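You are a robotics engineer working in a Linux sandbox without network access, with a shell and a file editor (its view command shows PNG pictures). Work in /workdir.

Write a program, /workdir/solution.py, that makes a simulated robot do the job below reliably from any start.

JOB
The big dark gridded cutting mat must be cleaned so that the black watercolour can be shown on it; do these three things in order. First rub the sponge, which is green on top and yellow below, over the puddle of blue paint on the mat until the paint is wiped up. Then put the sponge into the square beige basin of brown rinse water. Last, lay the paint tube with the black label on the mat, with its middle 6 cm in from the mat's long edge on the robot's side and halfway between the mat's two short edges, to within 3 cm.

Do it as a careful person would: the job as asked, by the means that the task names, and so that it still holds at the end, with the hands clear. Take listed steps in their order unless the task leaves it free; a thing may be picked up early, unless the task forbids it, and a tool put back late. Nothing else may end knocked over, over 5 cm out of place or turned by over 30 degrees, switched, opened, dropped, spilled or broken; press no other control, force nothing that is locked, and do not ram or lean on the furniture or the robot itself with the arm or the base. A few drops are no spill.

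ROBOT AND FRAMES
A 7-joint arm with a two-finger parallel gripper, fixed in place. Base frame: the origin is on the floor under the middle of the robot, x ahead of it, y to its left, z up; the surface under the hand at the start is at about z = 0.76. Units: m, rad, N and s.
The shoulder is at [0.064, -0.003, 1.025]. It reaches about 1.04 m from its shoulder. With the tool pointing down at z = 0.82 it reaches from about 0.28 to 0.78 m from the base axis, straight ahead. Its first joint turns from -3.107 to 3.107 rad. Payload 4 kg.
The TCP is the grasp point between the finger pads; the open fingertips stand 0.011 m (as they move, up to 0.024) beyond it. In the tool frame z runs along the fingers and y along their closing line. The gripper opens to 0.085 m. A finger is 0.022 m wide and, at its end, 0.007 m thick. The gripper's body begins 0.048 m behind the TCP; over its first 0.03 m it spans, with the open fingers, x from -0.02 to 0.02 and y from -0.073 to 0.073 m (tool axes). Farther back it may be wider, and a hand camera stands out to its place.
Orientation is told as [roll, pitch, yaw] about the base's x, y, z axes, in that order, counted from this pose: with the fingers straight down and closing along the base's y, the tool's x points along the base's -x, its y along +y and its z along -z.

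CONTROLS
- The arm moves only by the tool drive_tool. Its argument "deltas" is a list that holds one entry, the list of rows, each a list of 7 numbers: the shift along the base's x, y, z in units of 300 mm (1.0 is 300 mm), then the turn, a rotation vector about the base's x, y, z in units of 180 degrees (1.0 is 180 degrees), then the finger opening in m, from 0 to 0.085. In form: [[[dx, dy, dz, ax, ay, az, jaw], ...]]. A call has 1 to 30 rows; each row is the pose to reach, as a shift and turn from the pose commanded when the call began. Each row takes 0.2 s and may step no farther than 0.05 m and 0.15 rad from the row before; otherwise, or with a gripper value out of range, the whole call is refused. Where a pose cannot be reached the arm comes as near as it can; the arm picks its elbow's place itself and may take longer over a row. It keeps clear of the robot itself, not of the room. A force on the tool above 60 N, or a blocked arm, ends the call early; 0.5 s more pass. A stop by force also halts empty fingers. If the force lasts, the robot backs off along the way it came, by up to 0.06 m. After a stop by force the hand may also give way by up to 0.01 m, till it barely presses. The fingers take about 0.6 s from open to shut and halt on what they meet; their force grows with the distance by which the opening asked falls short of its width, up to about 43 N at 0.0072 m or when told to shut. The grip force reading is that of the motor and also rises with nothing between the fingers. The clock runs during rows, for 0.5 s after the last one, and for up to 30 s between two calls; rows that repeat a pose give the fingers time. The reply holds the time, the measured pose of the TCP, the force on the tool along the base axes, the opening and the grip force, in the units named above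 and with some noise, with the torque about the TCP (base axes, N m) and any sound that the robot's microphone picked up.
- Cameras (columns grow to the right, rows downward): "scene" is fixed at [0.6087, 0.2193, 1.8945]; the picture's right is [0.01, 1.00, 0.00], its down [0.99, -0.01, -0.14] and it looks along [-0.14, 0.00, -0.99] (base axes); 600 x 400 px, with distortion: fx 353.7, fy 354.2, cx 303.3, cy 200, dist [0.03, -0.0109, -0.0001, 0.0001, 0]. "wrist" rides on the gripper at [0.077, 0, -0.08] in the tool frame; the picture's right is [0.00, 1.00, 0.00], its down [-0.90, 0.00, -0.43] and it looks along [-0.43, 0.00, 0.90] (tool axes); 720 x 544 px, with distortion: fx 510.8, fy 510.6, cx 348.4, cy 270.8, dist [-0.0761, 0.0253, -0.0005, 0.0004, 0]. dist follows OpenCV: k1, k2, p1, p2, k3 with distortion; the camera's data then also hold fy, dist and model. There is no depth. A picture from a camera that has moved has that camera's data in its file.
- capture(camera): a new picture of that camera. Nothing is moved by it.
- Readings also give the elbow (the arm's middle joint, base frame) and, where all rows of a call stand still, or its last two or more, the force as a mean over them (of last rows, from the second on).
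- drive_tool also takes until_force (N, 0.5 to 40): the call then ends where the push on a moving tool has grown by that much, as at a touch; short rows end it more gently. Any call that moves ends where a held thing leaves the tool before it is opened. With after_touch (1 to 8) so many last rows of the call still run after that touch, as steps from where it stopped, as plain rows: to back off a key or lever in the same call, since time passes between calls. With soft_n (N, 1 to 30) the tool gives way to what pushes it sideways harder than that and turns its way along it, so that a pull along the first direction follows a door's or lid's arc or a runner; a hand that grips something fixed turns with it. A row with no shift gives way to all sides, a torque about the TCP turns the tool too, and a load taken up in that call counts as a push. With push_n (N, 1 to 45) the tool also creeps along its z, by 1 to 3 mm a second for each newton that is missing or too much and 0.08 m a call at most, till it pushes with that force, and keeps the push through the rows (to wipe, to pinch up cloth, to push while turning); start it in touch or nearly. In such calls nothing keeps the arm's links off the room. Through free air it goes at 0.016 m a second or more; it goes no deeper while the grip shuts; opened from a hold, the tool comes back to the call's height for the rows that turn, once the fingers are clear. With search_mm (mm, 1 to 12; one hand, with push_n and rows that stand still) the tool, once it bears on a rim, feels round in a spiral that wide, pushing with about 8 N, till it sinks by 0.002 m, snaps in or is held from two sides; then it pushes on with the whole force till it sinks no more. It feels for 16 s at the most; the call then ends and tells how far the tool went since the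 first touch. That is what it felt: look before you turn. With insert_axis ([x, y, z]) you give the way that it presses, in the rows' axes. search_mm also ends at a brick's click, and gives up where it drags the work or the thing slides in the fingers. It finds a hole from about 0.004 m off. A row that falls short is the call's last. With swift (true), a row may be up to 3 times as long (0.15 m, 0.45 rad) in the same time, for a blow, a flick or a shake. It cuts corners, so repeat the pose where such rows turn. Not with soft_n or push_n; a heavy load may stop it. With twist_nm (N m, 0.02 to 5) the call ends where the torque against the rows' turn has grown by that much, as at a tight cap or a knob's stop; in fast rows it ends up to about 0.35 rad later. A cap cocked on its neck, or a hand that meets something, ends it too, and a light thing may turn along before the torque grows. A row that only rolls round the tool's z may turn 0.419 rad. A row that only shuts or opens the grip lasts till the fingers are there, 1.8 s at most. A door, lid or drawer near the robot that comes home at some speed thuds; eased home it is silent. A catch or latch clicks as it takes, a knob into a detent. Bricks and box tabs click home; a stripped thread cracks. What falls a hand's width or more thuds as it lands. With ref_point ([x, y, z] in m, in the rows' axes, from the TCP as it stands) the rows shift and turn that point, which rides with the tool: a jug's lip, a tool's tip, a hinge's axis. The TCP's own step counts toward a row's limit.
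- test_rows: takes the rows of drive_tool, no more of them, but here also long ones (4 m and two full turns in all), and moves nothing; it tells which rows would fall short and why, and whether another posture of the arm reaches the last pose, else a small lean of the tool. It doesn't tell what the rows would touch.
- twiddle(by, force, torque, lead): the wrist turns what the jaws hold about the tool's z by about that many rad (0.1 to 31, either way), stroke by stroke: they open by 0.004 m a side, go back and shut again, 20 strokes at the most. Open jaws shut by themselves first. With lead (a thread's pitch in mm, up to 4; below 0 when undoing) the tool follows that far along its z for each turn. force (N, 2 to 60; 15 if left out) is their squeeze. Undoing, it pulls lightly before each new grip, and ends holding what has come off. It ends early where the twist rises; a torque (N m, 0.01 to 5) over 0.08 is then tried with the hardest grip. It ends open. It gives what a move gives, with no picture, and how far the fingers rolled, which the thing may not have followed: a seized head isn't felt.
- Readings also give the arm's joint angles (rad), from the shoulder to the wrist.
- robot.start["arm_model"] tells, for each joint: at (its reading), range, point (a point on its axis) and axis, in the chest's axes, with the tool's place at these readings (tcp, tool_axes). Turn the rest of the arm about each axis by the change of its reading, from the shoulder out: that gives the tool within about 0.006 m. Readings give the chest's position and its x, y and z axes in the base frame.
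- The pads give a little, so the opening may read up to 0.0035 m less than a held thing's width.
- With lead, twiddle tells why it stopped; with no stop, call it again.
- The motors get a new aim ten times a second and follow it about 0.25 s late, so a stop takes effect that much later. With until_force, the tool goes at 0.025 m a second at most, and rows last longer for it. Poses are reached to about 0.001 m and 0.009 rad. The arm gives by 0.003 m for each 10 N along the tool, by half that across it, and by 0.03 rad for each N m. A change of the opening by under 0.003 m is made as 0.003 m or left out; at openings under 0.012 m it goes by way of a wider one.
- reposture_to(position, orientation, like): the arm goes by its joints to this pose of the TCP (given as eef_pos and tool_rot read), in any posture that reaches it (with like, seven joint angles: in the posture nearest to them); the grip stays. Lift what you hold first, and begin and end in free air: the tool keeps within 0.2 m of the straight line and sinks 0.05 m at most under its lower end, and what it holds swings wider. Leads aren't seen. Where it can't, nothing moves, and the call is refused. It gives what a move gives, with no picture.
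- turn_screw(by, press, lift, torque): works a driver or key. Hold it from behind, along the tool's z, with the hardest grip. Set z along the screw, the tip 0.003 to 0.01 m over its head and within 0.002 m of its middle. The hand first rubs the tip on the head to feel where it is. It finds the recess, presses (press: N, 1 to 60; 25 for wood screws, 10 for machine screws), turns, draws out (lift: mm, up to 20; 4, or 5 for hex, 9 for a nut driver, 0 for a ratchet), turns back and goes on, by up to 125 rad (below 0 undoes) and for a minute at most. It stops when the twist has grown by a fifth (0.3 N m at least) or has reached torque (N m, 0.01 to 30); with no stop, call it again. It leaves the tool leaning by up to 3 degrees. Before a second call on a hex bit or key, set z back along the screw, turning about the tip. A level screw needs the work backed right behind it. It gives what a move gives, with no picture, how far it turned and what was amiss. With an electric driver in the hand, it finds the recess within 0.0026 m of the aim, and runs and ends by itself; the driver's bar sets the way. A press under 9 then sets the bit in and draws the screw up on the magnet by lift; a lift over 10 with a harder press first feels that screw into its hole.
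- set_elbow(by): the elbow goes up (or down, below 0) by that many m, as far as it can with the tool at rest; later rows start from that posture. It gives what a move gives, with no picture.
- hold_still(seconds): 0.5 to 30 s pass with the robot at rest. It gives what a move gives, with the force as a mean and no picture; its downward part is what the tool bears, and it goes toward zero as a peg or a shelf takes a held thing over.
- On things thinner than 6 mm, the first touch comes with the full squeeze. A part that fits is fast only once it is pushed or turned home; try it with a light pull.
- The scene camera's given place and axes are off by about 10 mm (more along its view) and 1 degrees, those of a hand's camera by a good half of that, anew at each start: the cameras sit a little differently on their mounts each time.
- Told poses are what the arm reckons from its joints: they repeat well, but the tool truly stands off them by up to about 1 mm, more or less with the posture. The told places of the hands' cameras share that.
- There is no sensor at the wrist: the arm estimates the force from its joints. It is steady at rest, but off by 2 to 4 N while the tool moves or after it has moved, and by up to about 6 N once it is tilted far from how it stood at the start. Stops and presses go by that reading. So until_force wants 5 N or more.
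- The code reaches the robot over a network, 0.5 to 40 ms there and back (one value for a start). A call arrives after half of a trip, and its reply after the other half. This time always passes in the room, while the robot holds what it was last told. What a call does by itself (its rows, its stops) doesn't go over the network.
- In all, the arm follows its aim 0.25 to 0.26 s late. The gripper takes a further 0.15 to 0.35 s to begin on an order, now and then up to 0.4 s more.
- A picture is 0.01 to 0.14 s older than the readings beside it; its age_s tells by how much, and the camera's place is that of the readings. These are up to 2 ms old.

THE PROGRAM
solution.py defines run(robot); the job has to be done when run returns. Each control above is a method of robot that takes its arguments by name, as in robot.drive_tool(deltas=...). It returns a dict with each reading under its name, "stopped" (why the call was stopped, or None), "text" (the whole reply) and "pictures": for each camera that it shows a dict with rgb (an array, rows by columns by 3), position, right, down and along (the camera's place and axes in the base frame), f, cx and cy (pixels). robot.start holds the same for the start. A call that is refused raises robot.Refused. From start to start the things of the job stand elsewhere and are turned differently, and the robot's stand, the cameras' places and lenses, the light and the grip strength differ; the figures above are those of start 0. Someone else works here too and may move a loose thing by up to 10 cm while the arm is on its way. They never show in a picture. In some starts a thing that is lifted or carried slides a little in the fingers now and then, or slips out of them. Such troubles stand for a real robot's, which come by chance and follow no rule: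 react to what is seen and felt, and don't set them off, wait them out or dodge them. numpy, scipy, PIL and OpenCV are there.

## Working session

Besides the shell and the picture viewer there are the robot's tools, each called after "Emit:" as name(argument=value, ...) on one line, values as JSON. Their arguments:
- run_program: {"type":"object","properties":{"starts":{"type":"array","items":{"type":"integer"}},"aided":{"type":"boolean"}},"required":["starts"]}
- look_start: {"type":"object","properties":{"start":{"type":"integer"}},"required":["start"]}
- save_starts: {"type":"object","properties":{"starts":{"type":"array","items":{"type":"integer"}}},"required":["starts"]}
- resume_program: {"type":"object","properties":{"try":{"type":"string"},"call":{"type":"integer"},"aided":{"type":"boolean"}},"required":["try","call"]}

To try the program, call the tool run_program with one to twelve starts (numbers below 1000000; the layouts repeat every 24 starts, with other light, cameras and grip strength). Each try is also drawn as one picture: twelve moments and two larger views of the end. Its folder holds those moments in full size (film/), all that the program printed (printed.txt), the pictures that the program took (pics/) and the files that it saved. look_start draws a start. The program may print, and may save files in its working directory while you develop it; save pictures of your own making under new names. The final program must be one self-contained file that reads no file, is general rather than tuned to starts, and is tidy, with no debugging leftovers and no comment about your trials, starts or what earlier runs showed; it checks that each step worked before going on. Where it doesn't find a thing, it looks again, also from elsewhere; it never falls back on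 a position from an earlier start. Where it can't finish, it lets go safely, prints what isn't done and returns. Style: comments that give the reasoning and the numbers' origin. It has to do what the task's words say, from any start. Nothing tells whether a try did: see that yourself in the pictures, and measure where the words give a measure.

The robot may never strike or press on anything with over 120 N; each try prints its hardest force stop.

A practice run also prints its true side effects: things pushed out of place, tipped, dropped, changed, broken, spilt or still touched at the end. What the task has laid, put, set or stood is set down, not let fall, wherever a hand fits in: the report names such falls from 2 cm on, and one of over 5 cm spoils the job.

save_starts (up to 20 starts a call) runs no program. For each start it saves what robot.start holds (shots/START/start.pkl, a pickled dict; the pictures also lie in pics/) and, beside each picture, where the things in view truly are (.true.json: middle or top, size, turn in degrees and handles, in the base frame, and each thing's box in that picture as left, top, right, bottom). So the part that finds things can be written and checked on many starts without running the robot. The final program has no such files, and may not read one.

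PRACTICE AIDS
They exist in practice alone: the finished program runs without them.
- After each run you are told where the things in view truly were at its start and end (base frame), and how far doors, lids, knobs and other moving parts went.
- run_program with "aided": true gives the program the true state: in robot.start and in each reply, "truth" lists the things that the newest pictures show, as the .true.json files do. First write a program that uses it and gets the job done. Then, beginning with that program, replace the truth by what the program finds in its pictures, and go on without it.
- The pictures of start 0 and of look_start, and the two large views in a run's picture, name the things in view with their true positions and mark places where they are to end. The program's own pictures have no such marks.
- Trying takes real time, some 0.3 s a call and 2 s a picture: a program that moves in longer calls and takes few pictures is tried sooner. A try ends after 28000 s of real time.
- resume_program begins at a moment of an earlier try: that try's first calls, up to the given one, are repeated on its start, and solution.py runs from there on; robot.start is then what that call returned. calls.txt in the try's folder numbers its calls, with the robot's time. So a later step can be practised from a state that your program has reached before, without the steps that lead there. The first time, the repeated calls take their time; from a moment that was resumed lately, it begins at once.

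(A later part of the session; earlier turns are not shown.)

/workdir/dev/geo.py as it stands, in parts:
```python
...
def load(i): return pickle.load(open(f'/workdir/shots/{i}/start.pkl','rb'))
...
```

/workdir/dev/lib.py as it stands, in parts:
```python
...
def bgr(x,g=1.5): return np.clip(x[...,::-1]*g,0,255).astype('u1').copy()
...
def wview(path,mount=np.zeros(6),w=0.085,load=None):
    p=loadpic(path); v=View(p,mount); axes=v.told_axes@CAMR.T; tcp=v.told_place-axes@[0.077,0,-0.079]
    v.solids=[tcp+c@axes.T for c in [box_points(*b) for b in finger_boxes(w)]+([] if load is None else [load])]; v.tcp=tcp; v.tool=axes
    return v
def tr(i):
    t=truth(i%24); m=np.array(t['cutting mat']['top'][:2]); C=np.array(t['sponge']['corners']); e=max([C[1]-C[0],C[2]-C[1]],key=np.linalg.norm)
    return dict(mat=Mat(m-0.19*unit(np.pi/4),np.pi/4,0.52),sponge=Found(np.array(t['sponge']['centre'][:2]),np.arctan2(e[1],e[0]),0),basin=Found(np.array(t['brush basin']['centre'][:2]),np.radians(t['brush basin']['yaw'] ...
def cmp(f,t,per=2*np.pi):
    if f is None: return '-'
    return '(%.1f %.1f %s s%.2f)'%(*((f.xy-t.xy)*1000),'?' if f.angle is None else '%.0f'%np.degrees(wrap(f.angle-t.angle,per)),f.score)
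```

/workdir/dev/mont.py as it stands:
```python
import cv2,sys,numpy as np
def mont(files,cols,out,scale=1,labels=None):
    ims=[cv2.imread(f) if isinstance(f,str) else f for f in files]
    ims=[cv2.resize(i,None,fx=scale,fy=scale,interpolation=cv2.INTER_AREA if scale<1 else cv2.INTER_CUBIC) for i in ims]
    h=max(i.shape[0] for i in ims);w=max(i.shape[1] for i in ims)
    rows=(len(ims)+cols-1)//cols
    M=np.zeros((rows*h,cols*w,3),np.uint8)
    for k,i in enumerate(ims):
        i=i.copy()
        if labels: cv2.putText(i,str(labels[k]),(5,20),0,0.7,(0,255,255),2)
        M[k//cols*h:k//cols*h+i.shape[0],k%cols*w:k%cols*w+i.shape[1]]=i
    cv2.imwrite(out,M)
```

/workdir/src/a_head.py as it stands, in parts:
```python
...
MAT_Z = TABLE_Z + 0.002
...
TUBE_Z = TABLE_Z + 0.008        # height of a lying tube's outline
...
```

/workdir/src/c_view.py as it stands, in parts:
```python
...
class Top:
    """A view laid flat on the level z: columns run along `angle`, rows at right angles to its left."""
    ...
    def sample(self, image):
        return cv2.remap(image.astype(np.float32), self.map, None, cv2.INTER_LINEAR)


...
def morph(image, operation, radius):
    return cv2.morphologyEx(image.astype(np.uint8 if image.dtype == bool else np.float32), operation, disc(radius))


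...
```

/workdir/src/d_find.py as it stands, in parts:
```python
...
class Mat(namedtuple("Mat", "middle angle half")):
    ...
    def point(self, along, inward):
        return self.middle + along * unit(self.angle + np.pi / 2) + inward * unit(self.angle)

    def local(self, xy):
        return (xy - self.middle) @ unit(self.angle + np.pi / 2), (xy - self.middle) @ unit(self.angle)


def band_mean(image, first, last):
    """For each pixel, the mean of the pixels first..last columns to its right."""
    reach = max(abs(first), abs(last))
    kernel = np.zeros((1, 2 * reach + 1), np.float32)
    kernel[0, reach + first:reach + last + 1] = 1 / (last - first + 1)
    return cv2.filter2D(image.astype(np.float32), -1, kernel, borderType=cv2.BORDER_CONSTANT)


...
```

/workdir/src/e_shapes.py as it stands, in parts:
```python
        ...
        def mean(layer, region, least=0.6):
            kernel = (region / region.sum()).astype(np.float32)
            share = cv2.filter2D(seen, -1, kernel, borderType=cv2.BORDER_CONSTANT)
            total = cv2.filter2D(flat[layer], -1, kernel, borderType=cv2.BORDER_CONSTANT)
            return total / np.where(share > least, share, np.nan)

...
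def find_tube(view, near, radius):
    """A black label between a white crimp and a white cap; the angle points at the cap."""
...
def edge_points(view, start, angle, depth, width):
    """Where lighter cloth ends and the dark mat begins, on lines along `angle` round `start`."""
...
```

```bash
cd /workdir; cat src/c_view.py src/d_find.py
```

```text
# ---------------------------------------------------------------------------------- pictures

class View:
    """A picture with its camera. `solids` are the corners of what the hand has in the way."""

    def __init__(self, picture, mount=np.zeros(6), solids=()):
        self.rgb = cv2.GaussianBlur(np.asarray(picture["rgb"], np.float32), (0, 0), 0.8) + 1.0
        self.focal = np.array([picture["f"], picture.get("fy", picture["f"])])
        self.middle = np.array([picture["cx"], picture["cy"]])
        self.dist = np.array(picture.get("dist", np.zeros(5)), float)
        self.told_place = np.array(picture["position"], float)
        told = np.array([picture[name] for name in ("right", "down", "along")], float).T
        self.told_axes = Rotation.from_matrix(told).as_matrix()
        self.solids = solids
        self.remount(mount)

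    def remount(self, mount):
        """mount: the camera's true shift and turn from the told pose, in its own axes."""
        self.place = self.told_place + self.told_axes @ mount[:3]
        self.axes = self.told_axes @ turn_by(mount[3:6])

    def pixels(self, points):
        """Columns and rows of points; what is far outside the view stays outside the picture."""
        local = (points - self.place) @ self.axes
        x, y = (np.clip(local[..., i] / np.maximum(local[..., 2], 1e-3), -1.3, 1.3) for i in (0, 1))
        k1, k2, p1, p2, k3 = self.dist
        r2 = x * x + y * y
        gain = 1 + r2 * (k1 + r2 * (k2 + r2 * k3))
        bent = np.stack([x * gain + 2 * p1 * x * y + p2 * (r2 + 2 * x * x),
                         y * gain + 2 * p2 * x * y + p1 * (r2 + 2 * y * y)], -1)
        return (bent * self.focal + self.middle).astype(np.float32)

    def hit(self, rays, z):
        """Where rays, given in the camera's axes, meet the level z."""
        rays = rays @ self.axes.T
        return (self.place + rays * ((z - self.place[2]) / rays[..., 2:]))[..., :2]

    def centre(self):
        return self.hit(UP, TABLE_Z)

    def clear(self):
        """1 where the picture shows the room, 0 where the hand or its load hides it."""
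        hidden = np.zeros(self.rgb.shape[:2], np.uint8)
        for corners in self.solids:
            cv2.fillConvexPoly(hidden, cv2.convexHull(self.pixels(corners).astype(np.int32)), 1)
        return 1.0 - cv2.dilate(hidden, disc(12)).astype(np.float32)


class Top:
    """A view laid flat on the level z: columns run along `angle`, rows at right angles to its left."""

    def __init__(self, view, centre, half, step, z=TABLE_Z, angle=0.0):
        nx, ny = np.ceil(np.broadcast_to(half, 2) / step).astype(int)
        self.x, self.y = np.meshgrid(np.arange(-nx, nx + 1) * step, np.arange(-ny, ny + 1) * step)
        self.xy = centre + self.x[..., None] * unit(angle) + self.y[..., None] * unit(angle + np.pi / 2)
        self.map = view.pixels(np.dstack([self.xy, np.full_like(self.x, z)]))
        self.seen = self.sample(view.clear()) > 0.99

    def sample(self, image):
        return cv2.remap(image.astype(np.float32), self.map, None, cv2.INTER_LINEAR)


def disc(radius):
    return cv2.getStructuringElement(cv2.MORPH_ELLIPSE, (2 * radius + 1, 2 * radius + 1))


def morph(image, operation, radius):
    return cv2.morphologyEx(image.astype(np.uint8 if image.dtype == bool else np.float32), operation, disc(radius))


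def blobs(mask):
    """The mask's connected parts, the largest first."""
    _, labels, stats, _ = cv2.connectedComponentsWithStats(mask.astype(np.uint8))
    return [labels == k + 1 for k in np.argsort(-stats[1:, cv2.CC_STAT_AREA])[:12]]


def match_prints(first, second, reach):
    """Pairs of rays to the same marks on the table, which the views place up to `reach` mm apart."""
    middle = (first.centre() + second.centre()) / 2
    tops = [Top(view, middle, 0.28, 0.001) for view in (first, second)]
    a, b = (top.sample(view.rgb.mean(2)) for top, view in zip(tops, (first, second)))
    half = 14
    wide = half + reach
    usable = cv2.erode((tops[0].seen & tops[1].seen).astype(np.uint8), np.ones((2 * half + 1,) * 2))
    usable[np.maximum(abs(tops[0].x), abs(tops[0].y)) > 0.278 - wide * 0.001] = 0
    corners = cv2.goodFeaturesToTrack(a, 100, 0.03, 12, mask=usable, blockSize=7)
    pairs = []
    for x, y in [] if corners is None else corners[:, 0].astype(int):
        score = cv2.matchTemplate(b[y - wide:y + wide + 1, x - wide:x + wide + 1],
                                  a[y - half:y + half + 1, x - half:x + half + 1], cv2.TM_CCOEFF_NORMED)
        j, i = np.unravel_index(score.argmax(), score.shape)
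        if score[j, i] > 0.8 and 0 < i < 2 * reach and 0 < j < 2 * reach:
            shift = [k - reach + (low - high) / (2 * (low - 2 * peak + high) - 1e-9)
                     for k, (low, peak, high) in ((i, score[j, i - 1:i + 2]), (j, score[j - 1:j + 2, i]))]
            pairs.append([at(tops[0].xy[y, x], TABLE_Z), at(tops[0].xy[y, x] + np.array(shift) * 0.001, TABLE_Z)])
    pairs = np.reshape(pairs, (-1, 2, 3))
    return [(pairs[:, k] - view.place) @ view.axes for k, view in enumerate((first, second))]


def calibrate(views):
    """The mount that makes the views agree on the table, and the number of marks that agree to 1.5 mm."""
    spread = np.array([0.006, 0.006, 0.012, 0.01, 0.01, 0.01])     # the mount's stated errors
    mount, gap = np.zeros(6), np.zeros(0)
    for view in views:
        view.remount(mount)
    for reach, tolerances in ((26, (0.02, 0.008, 0.003, 0.0015)), (5, (0.0015, 0.001))):
        pairs = [(a, b, *match_prints(a, b, reach)) for k, a in enumerate(views) for b in views[:k]
                 if np.linalg.norm(a.centre() - b.centre()) < 0.3]

        def gaps(trial):
            for view in views:
                view.remount(trial)
            return np.vstack([np.zeros((0, 2))] + [a.hit(ra, TABLE_Z) - b.hit(rb, TABLE_Z) for a, b, ra, rb in pairs])

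        # Marks on raised or moved things disagree for good, and lose their weight step by step.
        for tolerance in tolerances:
            weight = 1 / (1 + (gaps(mount) ** 2).sum(1, keepdims=True) / tolerance ** 2)
            mount = least_squares(lambda m: np.r_[(gaps(m) * weight).ravel() / 0.002, m / spread],
                                  mount, x_scale=spread).x
        gap = np.linalg.norm(gaps(mount), axis=1)
    return mount, int((gap < 0.0015).sum())


# ---------------------------------------------------------------------------------- finding things
# Colours are told by their ratios, which shadows leave alone and a camera's cast shifts by under
# a tenth. Red/green and blue/green are about: sponge's top 0.5, 0.6; its foam 1.15, 0.35;
# mat 1.0, 0.75; cloth 1.05, 0.85; water 1.8, 0.5; paint 0.8, over 2.

def ratios(rgb):
    return rgb[..., 0] / np.maximum(rgb[..., 1], 1), rgb[..., 2] / np.maximum(rgb[..., 1], 1)


def is_green(rgb):
    red, blue = ratios(rgb)
    return (red < 0.72) & (blue < 0.85)


def is_yellow(rgb):
    red, blue = ratios(rgb)
    return (red > 0.95) & (red < 1.4) & (blue < 0.5)


def is_water(rgb):
    red, blue = ratios(rgb)
    return (red > 1.45) & (blue < 0.8)


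def is_paint(rgb):
    red, blue = ratios(rgb)
    return (blue > 1.25) & (blue > 1.3 * red)


def fit_line(points, tolerance):
    """The line through most of the points: its direction and those points."""
    best = np.zeros(len(points), bool)
    for a, b in points[np.random.default_rng(0).integers(len(points), size=(300, 2))]:
        if np.linalg.norm(b - a) > 0.03:
            on = abs((points - a) @ unit(np.arctan2(*(b - a)[::-1]) + np.pi / 2)) < tolerance
            best = on if on.sum() > best.sum() else best
    points = points[best]
    return (np.linalg.svd(points - points.mean(0), full_matrices=False)[2][0] if len(points) > 1 else unit(0)), points


class Mat(namedtuple("Mat", "middle angle half")):
    """The mat's long edge on the robot's side: its middle, the way in from it, and half its length."""

    @classmethod
    def from_edge(cls, direction, points):
        angle = np.arctan2(direction[1], direction[0]) + np.pi / 2
        angle += np.pi if unit(angle) @ (points.mean(0) - SHOULDER[:2]) < 0 else 0
        offsets = (points - points.mean(0)) @ direction
        return cls(points.mean(0) + direction * (offsets.min() + offsets.max()) / 2, wrap(angle), np.ptp(offsets) / 2)

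    def point(self, along, inward):
        return self.middle + along * unit(self.angle + np.pi / 2) + inward * unit(self.angle)

    def local(self, xy):
        return (xy - self.middle) @ unit(self.angle + np.pi / 2), (xy - self.middle) @ unit(self.angle)


def band_mean(image, first, last):
    """For each pixel, the mean of the pixels first..last columns to its right."""
    reach = max(abs(first), abs(last))
    kernel = np.zeros((1, 2 * reach + 1), np.float32)
    kernel[0, reach + first:reach + last + 1] = 1 / (last - first + 1)
    return cv2.filter2D(image.astype(np.float32), -1, kernel, borderType=cv2.BORDER_CONSTANT)


def rough_mat(view):
    """The longest line with printed cloth on the robot's side and darker plain olive beyond."""
    step = 0.005
    red = ratios(view.rgb)[0]
    printed = cv2.blur(abs(red - cv2.blur(red, (7, 7))), (7, 7)) > 0.025
    smooth = cv2.medianBlur(view.rgb, 5)
    red, blue = ratios(smooth)
    olive = (red > 0.7) & (red < 1.15) & (blue < 0.87) & ~printed
    layers = np.dstack([np.log(smooth.mean(2)), printed, olive])
    best, found = 0.25, None        # a quarter of a metre of edge at the least
    for angle in azimuth(view.centre()) + np.radians(np.arange(-90, 91, 2)):
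        top = Top(view, view.centre(), 0.75, step, angle=angle)
        light, cloth, plain = np.moveaxis(top.sample(layers), 2, 0)
        fall = band_mean(light, -4, -1) - band_mean(light, 1, 4)
        edge = np.clip(fall / 0.5, 0, 1) * band_mean(cloth, -8, -2) * band_mean(plain, 4, 14)
        away = top.xy - SHOULDER[:2]
        edge *= (away @ unit(angle) > 0) & (np.linalg.norm(away, axis=2) < 0.9)     # ahead, and in reach
        column = edge.sum(0).argmax()
        if edge[:, column].sum() * step > best:
            best = edge[:, column].sum() * step
            points = top.xy[cv2.medianBlur(edge[:, column], 5).ravel() > 0.3, column]
            found = Mat.from_edge(unit(angle + np.pi / 2), points)
    return found
```

```bash
cd /workdir; cat src/e_shapes.py src/f_job.py; cat dev/lib.py dev/survey.py dev/build.sh dev/last.py dev/pr.sh
```

```text
def fit_shape(view, layers, rate, z, size, period, near, radius):
    """The best place and turn, within `radius` of `near`, of a shape up to `size` from its middle.

    rate(x, y, mean) scores all places at once. x and y are coordinates in the shape, and
    mean(layer, region) is a layer's mean over the visible part of a region: NaN if too little shows.
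    """
    best = Found(np.array(near, float), 0.0, -np.inf)
    coarse = max(size / 26, 0.0015)
    for step, radius, angles in ((coarse, radius, np.arange(0, period, np.radians(7.5))),
                                 (0.0007, 2 * coarse, np.radians(np.arange(-6, 6.1, 1.5)))):
        top = Top(view, best.xy, radius + size, step, z)
        seen = top.seen.astype(np.float32)
        flat = [top.sample(layer) * seen for layer in layers]
        span = np.arange(-int(size / step), int(size / step) + 1) * step
        gx, gy = np.meshgrid(span, span)

        def mean(layer, region, least=0.6):
            kernel = (region / region.sum()).astype(np.float32)
            share = cv2.filter2D(seen, -1, kernel, borderType=cv2.BORDER_CONSTANT)
            total = cv2.filter2D(flat[layer], -1, kernel, borderType=cv2.BORDER_CONSTANT)
            return total / np.where(share > least, share, np.nan)

        angles, best = best.angle + angles, best._replace(score=-np.inf)
        for angle in angles:
            c, s = unit(angle)
            score = rate(gx * c + gy * s, gy * c - gx * s, mean)
            score[np.isnan(score) | (np.hypot(top.x, top.y) > radius)] = -np.inf
            k = np.unravel_index(score.argmax(), score.shape)
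            if score[k] > best.score:
                best = Found(top.xy[k], angle, float(score[k]))
        if best.score == -np.inf:
            break
    return best


def rectangle(x, y, half_x, half_y, grow=0.0):
    return (abs(x) <= half_x + grow) & (abs(y) <= half_y + grow)


def frame(x, y, half_x, half_y, inner, outer):
    return rectangle(x, y, half_x, half_y, outer) & ~rectangle(x, y, half_x, half_y, inner)


def find_sponge(view, near, radius):
    """A green rectangle of the sponge's size with no green round it; the angle is its long side's."""
    half = SPONGE[:2] / 2

    def rate(x, y, mean):
        return mean(0, rectangle(x, y, *half), 0.7) - mean(0, frame(x, y, *half, 0, 0.008), 0.5)

    found = fit_shape(view, [is_green(view.rgb)], rate, TABLE_Z + SPONGE[2], 0.068, np.pi, near, radius)
    return found if found.score > 0.7 else None


def find_basin(view, near, radius):
    """A light rim round a dark inside with brown water in it; the angle points at the small compartment."""
    light = np.log(np.minimum(view.rgb.mean(2), 160))       # capped, as the water may glare
    water = is_water(view.rgb)

    def rate(x, y, mean):
        step = mean(0, frame(x, y, *RIM_INNER, 0, 0.007), 0.3) - mean(0, frame(x, y, *RIM_INNER, -0.006, 0), 0.3)
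        return step * np.clip(mean(1, rectangle(x, y, *RIM_INNER), 0.15) / 0.25, 0, 1)

    found = fit_shape(view, [light, water], rate, RIM_Z, 0.105, np.pi, near, radius)
    if found.score < 0.4:
        return None
    # The divider's top is a thin light line in the water, on one of the four sides of the middle.
    lines = []
    for angle in found.angle + np.arange(4) * np.pi / 2:
        top = Top(view, found.xy + DIVIDER_X * unit(angle), (0.012, 0.055), 0.0007, DIVIDER_Z, angle)
        green = top.sample(np.log(view.rgb[..., 1]))
        ridge = np.minimum(green - band_mean(green, -8, -5), green - band_mean(green, 5, 8))
        ridge = np.clip(ridge, 0, 0.7)[top.seen.all(1)][:, 10:-10]
        lines.append((ridge.mean(0).max() if len(ridge) > 15 else 0.0, angle))
    (second, _), (first, angle) = sorted(lines)[-2:]
    return found._replace(angle=wrap(angle) if first > 0.15 and first > 2 * second else None)


def find_tube(view, near, radius):
    """A black label between a white crimp and a white cap; the angle points at the cap."""
    dark = np.log(morph(view.rgb.max(2), cv2.MORPH_OPEN, 2))        # opened to rub out the lettering
    white = np.log(view.rgb.min(2))

    def rate(x, y, mean):
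        label = np.maximum(mean(0, rectangle(x + 0.0125, y, 0.0115, 0.005)), mean(0, rectangle(x - 0.0115, y, 0.0125, 0.004)))
        ends = np.minimum(mean(1, rectangle(x + 0.0315, y, 0.004, 0.007)), mean(1, rectangle(x - 0.0365, y, 0.004, 0.004)))
        sides = np.minimum(*(mean(0, rectangle(x, y - side, 0.022, 0.002)) for side in (-0.011, 0.011)))
        return ends - label + np.minimum(sides - label - 0.5, 0) + 0.3 * np.minimum(sides - label, 1.5)

    found = fit_shape(view, [dark, white], rate, TUBE_Z, 0.043, 2 * np.pi, near, radius)
    return found if found.score > 1.1 else None


def find_paint(view, near, radius):
    """The places, a square millimetre each, where there is paint."""
    top = Top(view, near, radius, 0.001, MAT_Z)
    return top, (top.sample(is_paint(view.rgb)) > 0.5) & top.seen


def edge_points(view, start, angle, depth, width):
    """Where lighter cloth ends and the dark mat begins, on lines along `angle` round `start`."""
    top = Top(view, start, (depth + 0.03, width), 0.001, MAT_Z, angle)
    # The median takes out the mat's grid and the closing the cloth's print.
    light = np.log(morph(cv2.medianBlur(top.sample(view.rgb.mean(2)), 5), cv2.MORPH_CLOSE, 5))
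    fall = np.minimum(band_mean(light, -4, -1) - band_mean(light, 1, 4), band_mean(light, -20, -1) - band_mean(light, 1, 20))
    fall[band_mean(top.seen, -21, 21) < 0.999] = 0
    rows = np.arange(0, len(fall), 3)
    columns = fall[rows].argmax(1)
    return top.xy[rows, columns][fall[rows, columns] > 0.4]


# ---------------------------------------------------------------------------------- the job

class Job:
    def __init__(self, robot):
        self.robot = robot
        self.arm = Arm(robot)
        camera = View(robot.start["pictures"]["wrist"])
        self.camera_at = (camera.place - self.arm.p) @ self.arm.axes
        self.camera_along = camera.axes[:, 2] @ self.arm.axes
        self.mount = np.zeros(6)
        self.load = None            # corners of the held thing, in tool axes
        self.mat = None

    def look(self):
        p, axes = self.arm.measured()
        solids = [box_points(*box) for box in finger_boxes(self.arm.reading["grip_width"])]
        solids += [] if self.load is None else [self.load]
        picture = self.robot.capture(camera="wrist")["pictures"]["wrist"]
        return View(picture, self.mount, [p + corners @ axes.T for corners in solids])

    def overview(self):
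        return View(self.robot.capture(camera="scene")["pictures"]["scene"])

    def viewpoint(self, xy, distance, turn=0.0, lean=np.radians(20)):
        """The pose from which the hand camera has the point in the middle of its picture."""
        return within_reach(lambda axes: at(xy, TABLE_Z) - axes @ (self.camera_at + self.camera_along * distance),
                            tool_axes(easy_yaw(xy) + turn, lean))

    def look_at(self, xy, distance, turn=0.0, lean=np.radians(20)):
        self.arm.travel(*self.viewpoint(xy, distance, turn, lean))
        return self.look()

import sys,glob,json,os,pickle
src=''.join(open(f).read() for f in sorted(glob.glob('/workdir/src/[a-y]_*.py')))
exec(src)
from mont import mont
from geo import load,truth
ids=sorted(int(x) for x in os.listdir('/workdir/shots'))
def loadpic(path):
    p=json.load(open(path.replace('.png','.json'))); p['rgb']=cv2.imread(path)[...,::-1].copy(); return p
def bgr(x,g=1.5): return np.clip(x[...,::-1]*g,0,255).astype('u1').copy()
CAMR=np.array([[0,1,0],[-0.9026,0,-0.4306],[-0.4306,0,0.9026]]).T
def wview(path,mount=np.zeros(6),w=0.085,load=None):
    p=loadpic(path); v=View(p,mount); axes=v.told_axes@CAMR.T; tcp=v.told_place-axes@[0.077,0,-0.079]
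    v.solids=[tcp+c@axes.T for c in [box_points(*b) for b in finger_boxes(w)]+([] if load is None else [load])]; v.tcp=tcp; v.tool=axes
    return v
def tr(i):
    t=truth(i%24); m=np.array(t['cutting mat']['top'][:2]); C=np.array(t['sponge']['corners']); e=max([C[1]-C[0],C[2]-C[1]],key=np.linalg.norm)
    return dict(mat=Mat(m-0.19*unit(np.pi/4),np.pi/4,0.52),sponge=Found(np.array(t['sponge']['centre'][:2]),np.arctan2(e[1],e[0]),0),basin=Found(np.array(t['brush basin']['centre'][:2]),np.radians(t['brush basin']['yaw']),0),tube=Found(np.array(t['black paint tube']['centre'][:2]),np.pi/4,0))
def cmp(f,t,per=2*np.pi):
    if f is None: return '-'
    return '(%.1f %.1f %s s%.2f)'%(*((f.xy-t.xy)*1000),'?' if f.angle is None else '%.0f'%np.degrees(wrap(f.angle-t.angle,per)),f.score)
def run(robot):
    job=Job(robot); mat=rough_mat(View(robot.start['pictures']['scene']))
    print(job.arm.reposture(*job.viewpoint(mat.point(0,-0.06),0.48)), job.arm.reading['clock'])
    for al,inw,d,turn,lean in [(0,-0.06,0.48,0,20),(-0.22,-0.08,0.46,0.0,20),(-0.5,0.08,0.42,0,20),(0.05,-0.09,0.36,-1.2,12),(0.05,-0.09,0.26,0,25),(0.15,-0.07,0.40,1.2,12),(0.5,0.08,0.42,0,20)]:
        p,ax=job.viewpoint(mat.point(al,inw),d,turn,np.radians(lean))
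        job.look_at(mat.point(al,inw),d,turn,np.radians(lean))
        print(np.round(job.arm.measured()[0]-p,4),np.round(np.degrees(angles_of(ax))),job.arm.reading['joint angles'],job.arm.reading['clock'],'out of reach' in job.arm.reading['text'])
cd /workdir; cat src/[a-y]_*.py $1 > solution.py; python3 -m py_compile solution.py && rm -rf __pycache__
import sys,glob
from mont import *
R=sorted(glob.glob('/workdir/runs/*'))[-1] if len(sys.argv)<2 or sys.argv[1]=='-' else glob.glob('/workdir/runs/'+sys.argv[1]+'*')[0]
f=sorted(glob.glob(R+'/pics/*wrist.png'))[1:]
sl=eval('np.s_['+sys.argv[2]+']') if len(sys.argv)>2 else np.s_[:]
f=f[sl]
mont([np.clip(cv2.imread(x)*1.4,0,255).astype('u1') for x in f],4,'/workdir/dev/m1.png',float(sys.argv[3]) if len(sys.argv)>3 else 0.55,[x.split('/')[-1][:3] for x in f])
print(R,len(f))
R=$(ls -d /workdir/runs/*| tail -1); sed -e "s/\[[^]]*, [^]]*, [^]]*, [^]]*, [^]]*, [^]]*, [0-9.-]*\] F/F/" $R/printed.txt | cut -c1-220
```

View /workdir/start0/pics/000_scene.png

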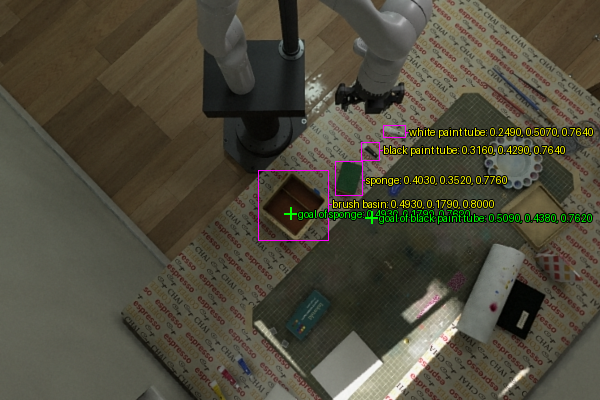

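```bash
cd /workdir; python3 dev/last.py 012_start2 : 0.55; ls runs/012_start2 runs/012_start2/pics; cat runs/012_start2/printed.txt; cat shots/0/pics/*scene.true.json | head -150 | tr -d '\n ' | cut -c1-5000
```

```text
/workdir/runs/012_start2 7
runs/012_start2:
calls.txt
film
film.png
pics
printed.txt
solution.py

runs/012_start2/pics:
000_scene.json
000_scene.png
000_wrist.json
000_wrist.png
004_wrist.json
004_wrist.png
006_wrist.json
006_wrist.png
008_wrist.json
008_wrist.png
011_wrist.json
011_wrist.png
013_wrist.json
013_wrist.png
016_wrist.json
016_wrist.png
018_wrist.json
018_wrist.png
True 9.5
[ 0.0008 -0.0009  0.0001] [   0.   20. -136.] [0.902, 0.436, 0.255, 1.077, -0.143, 1.288, 0.091] 10.2 False
[ 0.0004 -0.0002 -0.0006] [   0.   20. -157.] [0.572, 0.504, 0.34, 1.04, -0.213, 1.276, 0.131] 11.9 False
[ 0.0002  0.0001 -0.0003] [  -0.   34. -170.] [0.267, 0.909, 0.375, 0.553, -0.374, 1.121, 0.12] 13.9 False
[ 0.0003 -0.0012  0.0002] [  0.  12. 160.] [1.23, 0.66, 0.627, 1.129, -0.178, 1.344, -1.049] 17.0 False
[ 0.0002 -0.0008  0.0003] [   0.   25. -131.] [0.93, 0.419, 0.117, 1.897, -0.159, 0.391, 0.154] 19.8 False
[ 0.0006 -0.0005 -0.0002] [  0.  12. -53.] [0.853, 0.759, -0.314, 0.756, 0.021, 1.571, 1.141] 22.7 False
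[ 0.0003 -0.0004 -0.0007] [  -0.   33. -102.] [1.349, 0.894, -0.056, 0.559, 0.044, 1.11, -0.01] 25.1 False
{"time_s":0.0,"things":[{"name":"sponge","centre":[0.403,0.352,0.776],"corners":[[0.455,0.368,0.763],[0.369,0.394,0.777],[0.351,0.337,0.763],[0.437,0.31,0.763]],"top_z":0.792,"box":[335,161,362,195]},{"name":"brushbasin","centre":[0.493,0.179,0.8],"size":[0.16,0.158,0.08],"yaw":140.0,"tilt":0,"foot_top_z":[0.76,0.84],"box":[258,170,328,240]},{"name":"blackpainttube","centre":[0.316,0.429,0.764],"size":[0.019,0.013,0.074],"yaw":-45.0,"tilt":84,"foot_top_z":[0.754,0.774],"box":[361,142,379,160]},{"name":"cuttingmat","top":[0.601,0.53,0.762],"size":[0.6,0.34],"yaw":-45.0},{"name":"tubecap","centre":[0.342,0.455,0.768],"size":[0.011,0.011,0.009],"yaw":-45.0,"tilt":84,"foot_top_z":[0.762,0.774]},{"name":"whitepainttube","centre":[0.249,0.507,0.764],"size":[0.019,0.013,0.074],"yaw":-25.0,"tilt":84,"foot_top_z":[0.754,0.774],"box":[383,125,405,137]},{"name":"tubecap","centre":[0.264,0.54,0.768],"size":[0.011,0.011,0.009],"yaw":-25.0,"tilt":84,"foot_top_z":[0.762,0.774]}]}
```

View /workdir/dev/m1.png

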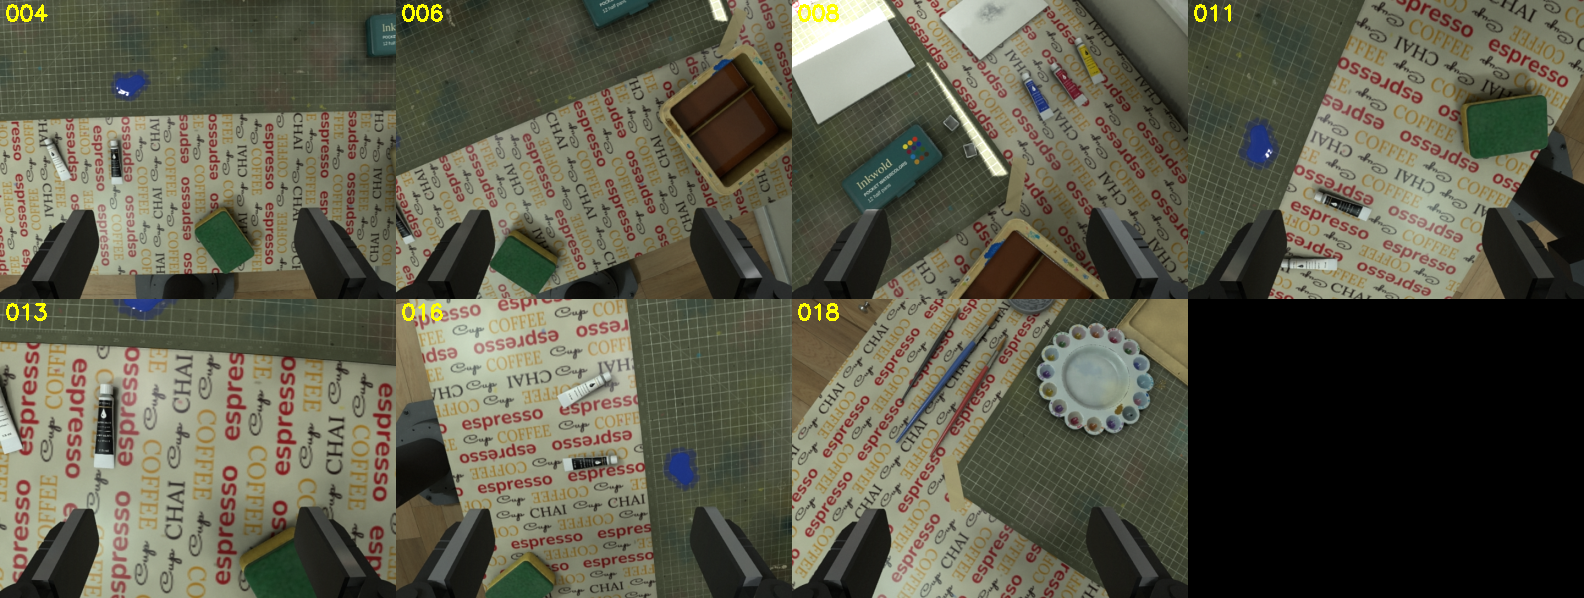

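```bash
cd /workdir/dev; cat mont.py; cat > t1.py <<'E'
from lib import *
ims=[]
for s in (2,5,9,11,54,58):
    m=np.load(f'mount{s}.npy'); f=sorted(glob.glob(f'../runs/012_start{s}/pics/*wrist.png'))[1:]
    t=tr(s)['mat']
    for k,side in ((2,-1),(6,1)):
        v=wview(f[k],m)
        top=Top(v,t.point(side*0.52,0.10),(0.11,0.14),0.001,MAT_Z,t.angle-side*np.pi/2)
        im=bgr(top.sample(v.rgb),1.3); im[~top.seen]//=3
        im[::6,110]=(0,0,255)
        ims.append(im)
mont(ims,6,'m1.png',1.15)
E
python3 t1.py
```

```text
import cv2,sys,numpy as np
def mont(files,cols,out,scale=1,labels=None):
    ims=[cv2.imread(f) if isinstance(f,str) else f for f in files]
    ims=[cv2.resize(i,None,fx=scale,fy=scale,interpolation=cv2.INTER_AREA if scale<1 else cv2.INTER_CUBIC) for i in ims]
    h=max(i.shape[0] for i in ims);w=max(i.shape[1] for i in ims)
    rows=(len(ims)+cols-1)//cols
    M=np.zeros((rows*h,cols*w,3),np.uint8)
    for k,i in enumerate(ims):
        i=i.copy()
        if labels: cv2.putText(i,str(labels[k]),(5,20),0,0.7,(0,255,255),2)
        M[k//cols*h:k//cols*h+i.shape[0],k%cols*w:k%cols*w+i.shape[1]]=i
    cv2.imwrite(out,M)
```

View /workdir/dev/m1.png

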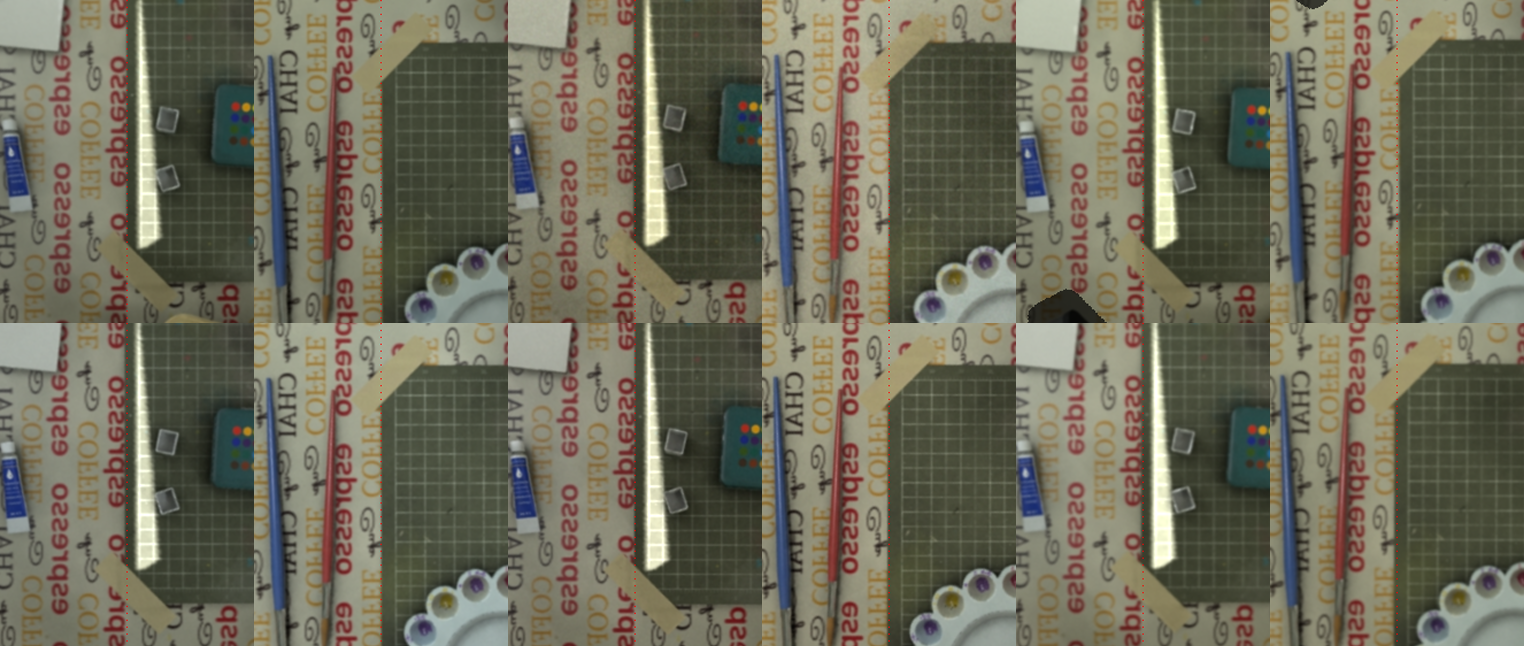

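```bash
cd /workdir/dev; python3 - <<'E'
import re
p='/workdir/src/e_shapes.py'; s=open(p).read()
old=s[s.index('def edge_points'):]
new='''def edge_points(view, start, angle, depth, width):
    """Where lighter cloth ends and the dark mat begins, on lines along `angle` round `start`."""
    top = Top(view, start, (depth + 0.03, width), 0.001, MAT_Z, angle)
    if not top.seen.any():
        return np.zeros((0, 2))
    light = np.maximum(top.sample(view.rgb.mean(2)), 1)
    dark, bright = np.percentile(light[top.seen], [20, 80])
    light[morph(light > 1.4 * bright, cv2.MORPH_DILATE, 2) > 0] = dark      # a streak of sun is no cloth
    # The median takes out the mat's grid and the closing the cloth's print.
    light = np.log(morph(cv2.medianBlur(light, 5), cv2.MORPH_CLOSE, 5))
    fall = np.minimum(band_mean(light, -4, -1) - band_mean(light, 1, 4),
                      band_mean(light, -20, -1) - band_mean(light, 1, 20))
    fall[band_mean(top.seen, -21, 21) < 0.999] = 0
    rows = np.arange(0, len(fall), 3)
    columns = fall[rows].argmax(1)
    return top.xy[rows, columns][fall[rows, columns] > 0.4]
'''
open(p,'w').write(s.replace(old,new))
E
cat > t1.py <<'E'
from lib import *
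ims=[]
for s in (2,5,9,11,54,58):
    m=np.load(f'mount{s}.npy'); f=sorted(glob.glob(f'../runs/012_start{s}/pics/*wrist.png'))[1:]
    t=tr(s)['mat']; out=[]
    for k,side in ((2,-1),(6,1)):
        v=wview(f[k],m)
        P=edge_points(v,t.point(side*0.49,0.10),t.angle-side*np.pi/2,0.13,0.07)
        a=t.local(P)[0]; med=np.median(a); out.append((len(a),round(med,4),int((abs(a-med)<0.003).sum())))
    print(s,out)
    tt=tr(s)['tube']
    for k in (4,5):
        v=wview(f[k],m); r=find_tube(v,tt.xy,0.03); print('   ',cmp(r,tt))
        top=Top(v,tt.xy,(0.05,0.03),0.0003,TUBE_Z,np.pi/4)
        im=bgr(top.sample(v.rgb),1.5); im[100,::6]=(0,0,255); im[::6,167]=(0,0,255); ims.append(im)
mont(ims,4,'m1.png',1.1)
E
python3 t1.py
```

```text
2 [(40, np.float64(-0.5215), 33), (47, np.float64(0.52), 47)]
    (2.6 -1.7 4 s2.03)
    (0.0 -1.7 -2 s1.79)
5 [(43, np.float64(-0.522), 36), (47, np.float64(0.52), 45)]
    (3.1 -1.9 4 s2.00)
    (0.0 0.0 0 s1.72)
9 [(43, np.float64(-0.52), 32), (47, np.float64(0.518), 47)]
    (1.7 -2.6 6 s1.89)
    (-1.7 -2.4 0 s1.63)
11 [(41, np.float64(-0.522), 34), (47, np.float64(0.52), 47)]
    (3.3 -1.0 7 s1.96)
    (0.0 -1.7 0 s1.80)
54 [(43, np.float64(-0.522), 40), (47, np.float64(0.522), 47)]
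    (3.1 -0.3 7 s2.12)
    (-1.0 -1.0 0 s2.02)
58 [(43, np.float64(-0.522), 29), (47, np.float64(0.523), 47)]
    (1.9 0.0 6 s1.89)
    (-1.7 0.7 0 s1.54)
```

View /workdir/dev/m1.png

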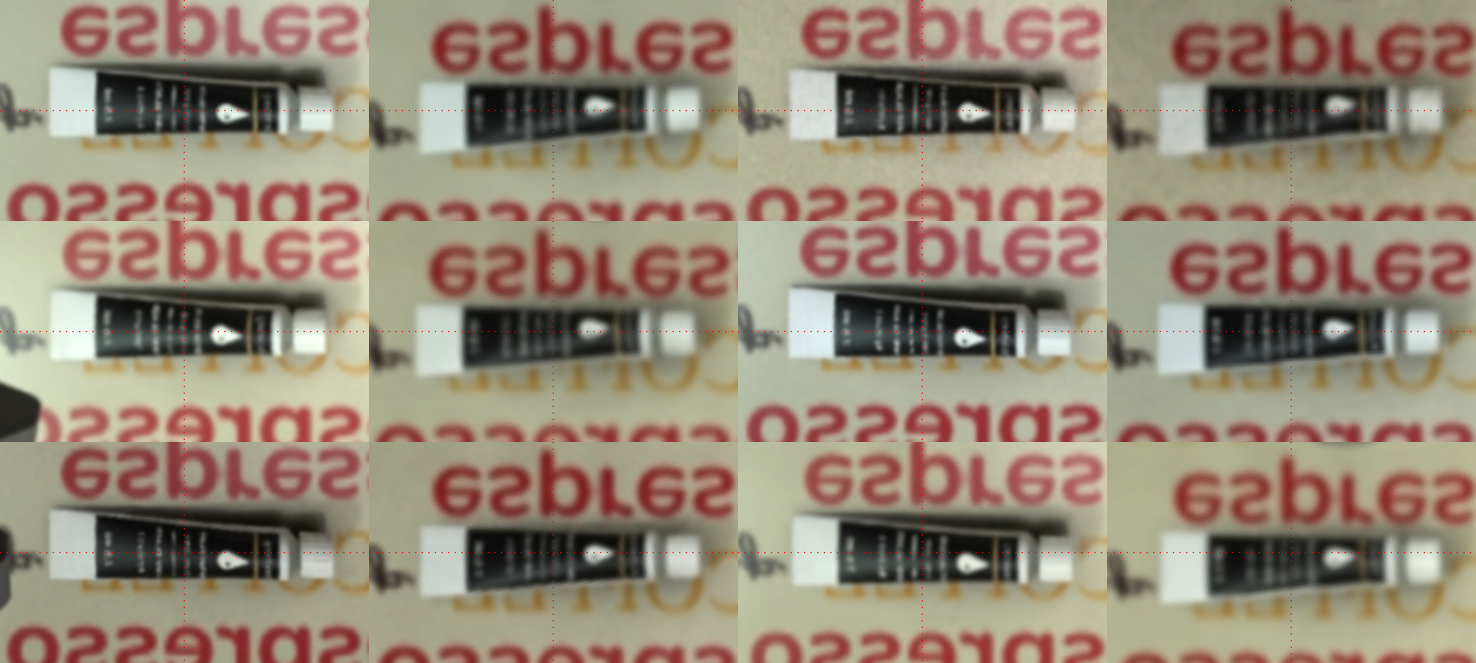

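```bash
cd /workdir; python3 dev/last.py 010 : 0.5; cat runs/010*/printed.txt | cut -c1-250 | head -50; cat dev/base.py | head -60
```

```text
/workdir/runs/010_start0 6
repost clock: 10.6
eef_pos: [0.4027, 0.3525, 0.9998]
tool_rot: [0.004, 0.206, 2.854]
ft_force: [-0.1, -1.4, -0.7]
wrist_torque: [0.11, -0.05, 0.0]
grip_width: 0.0852
finger_force: 0.1
joint angles: [0.974, 0.415, 0.082, 1.501, 0.173, 1.157, -1.251]
elbow: [0.1599, 0.1382, 1.409]
chest position: [0.0, -0.0, 1.0247]
chest axes: [[1.0, 0.0, 0.0], [0.0, 1.0, 0.0], [0.0, 0.0, 1.0]]
grip tcp [0.4026, 0.3526, 0.7976] F [0.7, -1.6, 0.8] w 0.0484 5.0 [([0.403, 0.352, 0.776], 0.792), ([0.493, 0.179, 0.8], 140.0)] 
up tcp [0.4029, 0.3519, 0.8683] F [1.3, 0.5, -2.5] w 0.048 3.9 [([0.404, 0.351, 0.843], 0.861), ([0.493, 0.179, 0.8], 140.0)] 
over tcp [0.4254, 0.5077, 0.8162] F [0.1, -1.1, 0.0] w 0.048 3.7 [([0.426, 0.509, 0.791], 0.809), ([0.493, 0.179, 0.8], 140.0)] 
wiped tcp [0.4253, 0.507, 0.8152] F [-0.5, -1.6, -2.5] w 0.048 3.5 [([0.426, 0.508, 0.79], 0.808), ([0.493, 0.179, 0.8], 140.0)] 
 tcp None F None w None None [([0.403, 0.476, 0.9], 0.919), ([0.493, 0.179, 0.8], 140.0)] 
wiped tcp [0.4249, 0.5066, 0.8159] F [1.5, -0.4, -1.0] w 0.048 3.7 [([0.426, 0.507, 0.791], 0.809), ([0.493, 0.179, 0.8], 140.0)] 
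 tcp None F None w None None [([0.404, 0.475, 0.901], 0.919), ([0.493, 0.179, 0.8], 140.0)] 
 tcp [0.5088, 0.1669, 0.9198] F [2.2, -1.6, -0.7] w 0.048 3.7 [([0.509, 0.168, 0.894], 0.913), ([0.493, 0.179, 0.8], 140.0)] 
in tcp [0.5086, 0.1654, 0.8389] F [2.3, -0.7, 0.5] w 0.048 3.9 [([0.509, 0.166, 0.813], 0.832), ([0.493, 0.179, 0.8], 140.0)] 
open tcp [0.5084, 0.1654, 0.8387] F [2.0, -0.3, -0.3] w 0.07 0.1 [([0.507, 0.166, 0.799], 0.815), ([0.493, 0.179, 0.8], 140.0)] 
 tcp [0.5084, 0.1653, 0.8388] F [1.8, -0.7, -0.5] w 0.07 0.0 [([0.507, 0.166, 0.796], 0.812), ([0.493, 0.179, 0.8], 140.0)] 
 tcp [0.5083, 0.1661, 0.9497] F [1.4, -2.5, -0.7] w 0.07 0.2 [([0.507, 0.166, 0.795], 0.811), ([0.493, 0.179, 0.8], 140.0)] 
 tcp [0.5084, 0.1662, 0.9498] F [1.5, -2.7, -0.8] w 0.07 0.0 [([0.507, 0.166, 0.791], 0.806), ([0.493, 0.179, 0.8], 140.0)] 
import numpy as np, cv2, time
from scipy.spatial.transform import Rotation as Rot
DOWN=np.diag([-1.,1.,-1.])
AX=np.array([0.06,0,1.025])
def unit(a): return np.array([np.cos(a),np.sin(a),0.])
def azim(p): return np.arctan2(p[1]-AX[1],p[0]-AX[0])
def tool(yaw,lean=0.):
    # lean>0: fingers point toward the camera's side
    return Rot.from_euler('z',yaw).as_matrix()@Rot.from_euler('y',lean).as_matrix()@DOWN
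def rpy(R): return Rot.from_matrix(R@DOWN.T).as_euler('xyz')
class Arm:
    verbose=True
    def __init__(s,robot):
        s.r=robot; s.take(robot.start); s.jaw=0.085
    def take(s,rep):
        s.rep=rep; s.p=np.array(rep['eef_pos']); s.R=Rot.from_euler('xyz',rep['tool_rot']).as_matrix()@DOWN
        return rep
    def rows(s,way,step=0.04,turn=0.13):
        rows=[];p0,R0,j0=s.p,s.R,s.jaw
        for p,R,j in way:
            rv=Rot.from_matrix(R@R0.T).as_rotvec()
            n=int(max(1,np.ceil(np.linalg.norm(p-p0)/step),np.ceil(np.linalg.norm(rv)/turn)))
            for k in range(1,n+1):
                rows.append((p0+(p-p0)*k/n,Rot.from_rotvec(rv*k/n).as_matrix()@R0,j))
            p0,R0=p,R
        return rows
    def drive(s,rows,**kw):
        while rows:
            part,rows=rows[:20 if len(rows)>30 else 30],rows[20 if len(rows)>30 else 30:]
            d=[[*((p-s.p)/0.3),*(Rot.from_matrix(R@s.R.T).as_rotvec()/np.pi),j] for p,R,j in part]
            t=time.time()
            s.take(s.r.drive_tool(deltas=[[[float(x) for x in r] for r in d]],**kw)); s.jaw=part[-1][2]
            if s.verbose: print('drive',len(d),np.round(s.p,4),np.round(s.p-part[-1][0],4),s.rep['joint angles'],'F',s.rep['ft_force'],'w',s.rep['grip_width'],s.rep['finger_force'],s.rep['stopped'],list(s.rep.get('pictures',{})),round(time.time()-t,1))
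            if s.rep['stopped']: break
        return s.rep
    def go(s,p,R=None,jaw=None,step=0.04,**kw):
        return s.drive(s.rows([(np.array(p,float),s.R if R is None else R,s.jaw if jaw is None else jaw)],step),**kw)
    def repost(s,p,R):
        az=azim(p); yaw=rpy(R)[2]
        like=[az,0.5,0,1.3,0,1.3,(yaw-az)%(2*np.pi)-np.pi]
        s.take(s.r.reposture_to(position=[float(x) for x in p],orientation=[float(x) for x in rpy(R)],like=[float(x) for x in like]))
        print('repost',s.rep['text'])
    def cam_at(s,c,R):
        return np.array(c)-R@np.array([0.077,0,-0.08])

def T(rep): return {t['name']:t for t in rep['truth']}
def near(yaw,az):
    return yaw+np.pi*np.round((az-np.pi-yaw)/np.pi)
def show(rep,tag=''):
    t=T(rep); print(tag,'tcp',rep.get('eef_pos'),'F',rep.get('ft_force'),'w',rep.get('grip_width'),rep.get('finger_force'),[ (t[k].get('centre'),t[k].get('top_z',t[k].get('yaw'))) for k in ('sponge','brush basin') if k in t],'STOP' if rep['stopped'] else '')
def sponge_pose(rep):
    t=T(rep); s=np.array(t['sponge']['centre']); C=np.array(t['sponge']['corners']); e=[C[1]-C[0],C[2]-C[1]]; e=max(e,key=np.linalg.norm)
    return s,near(np.arctan2(e[1],e[0]),azim(s))
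```

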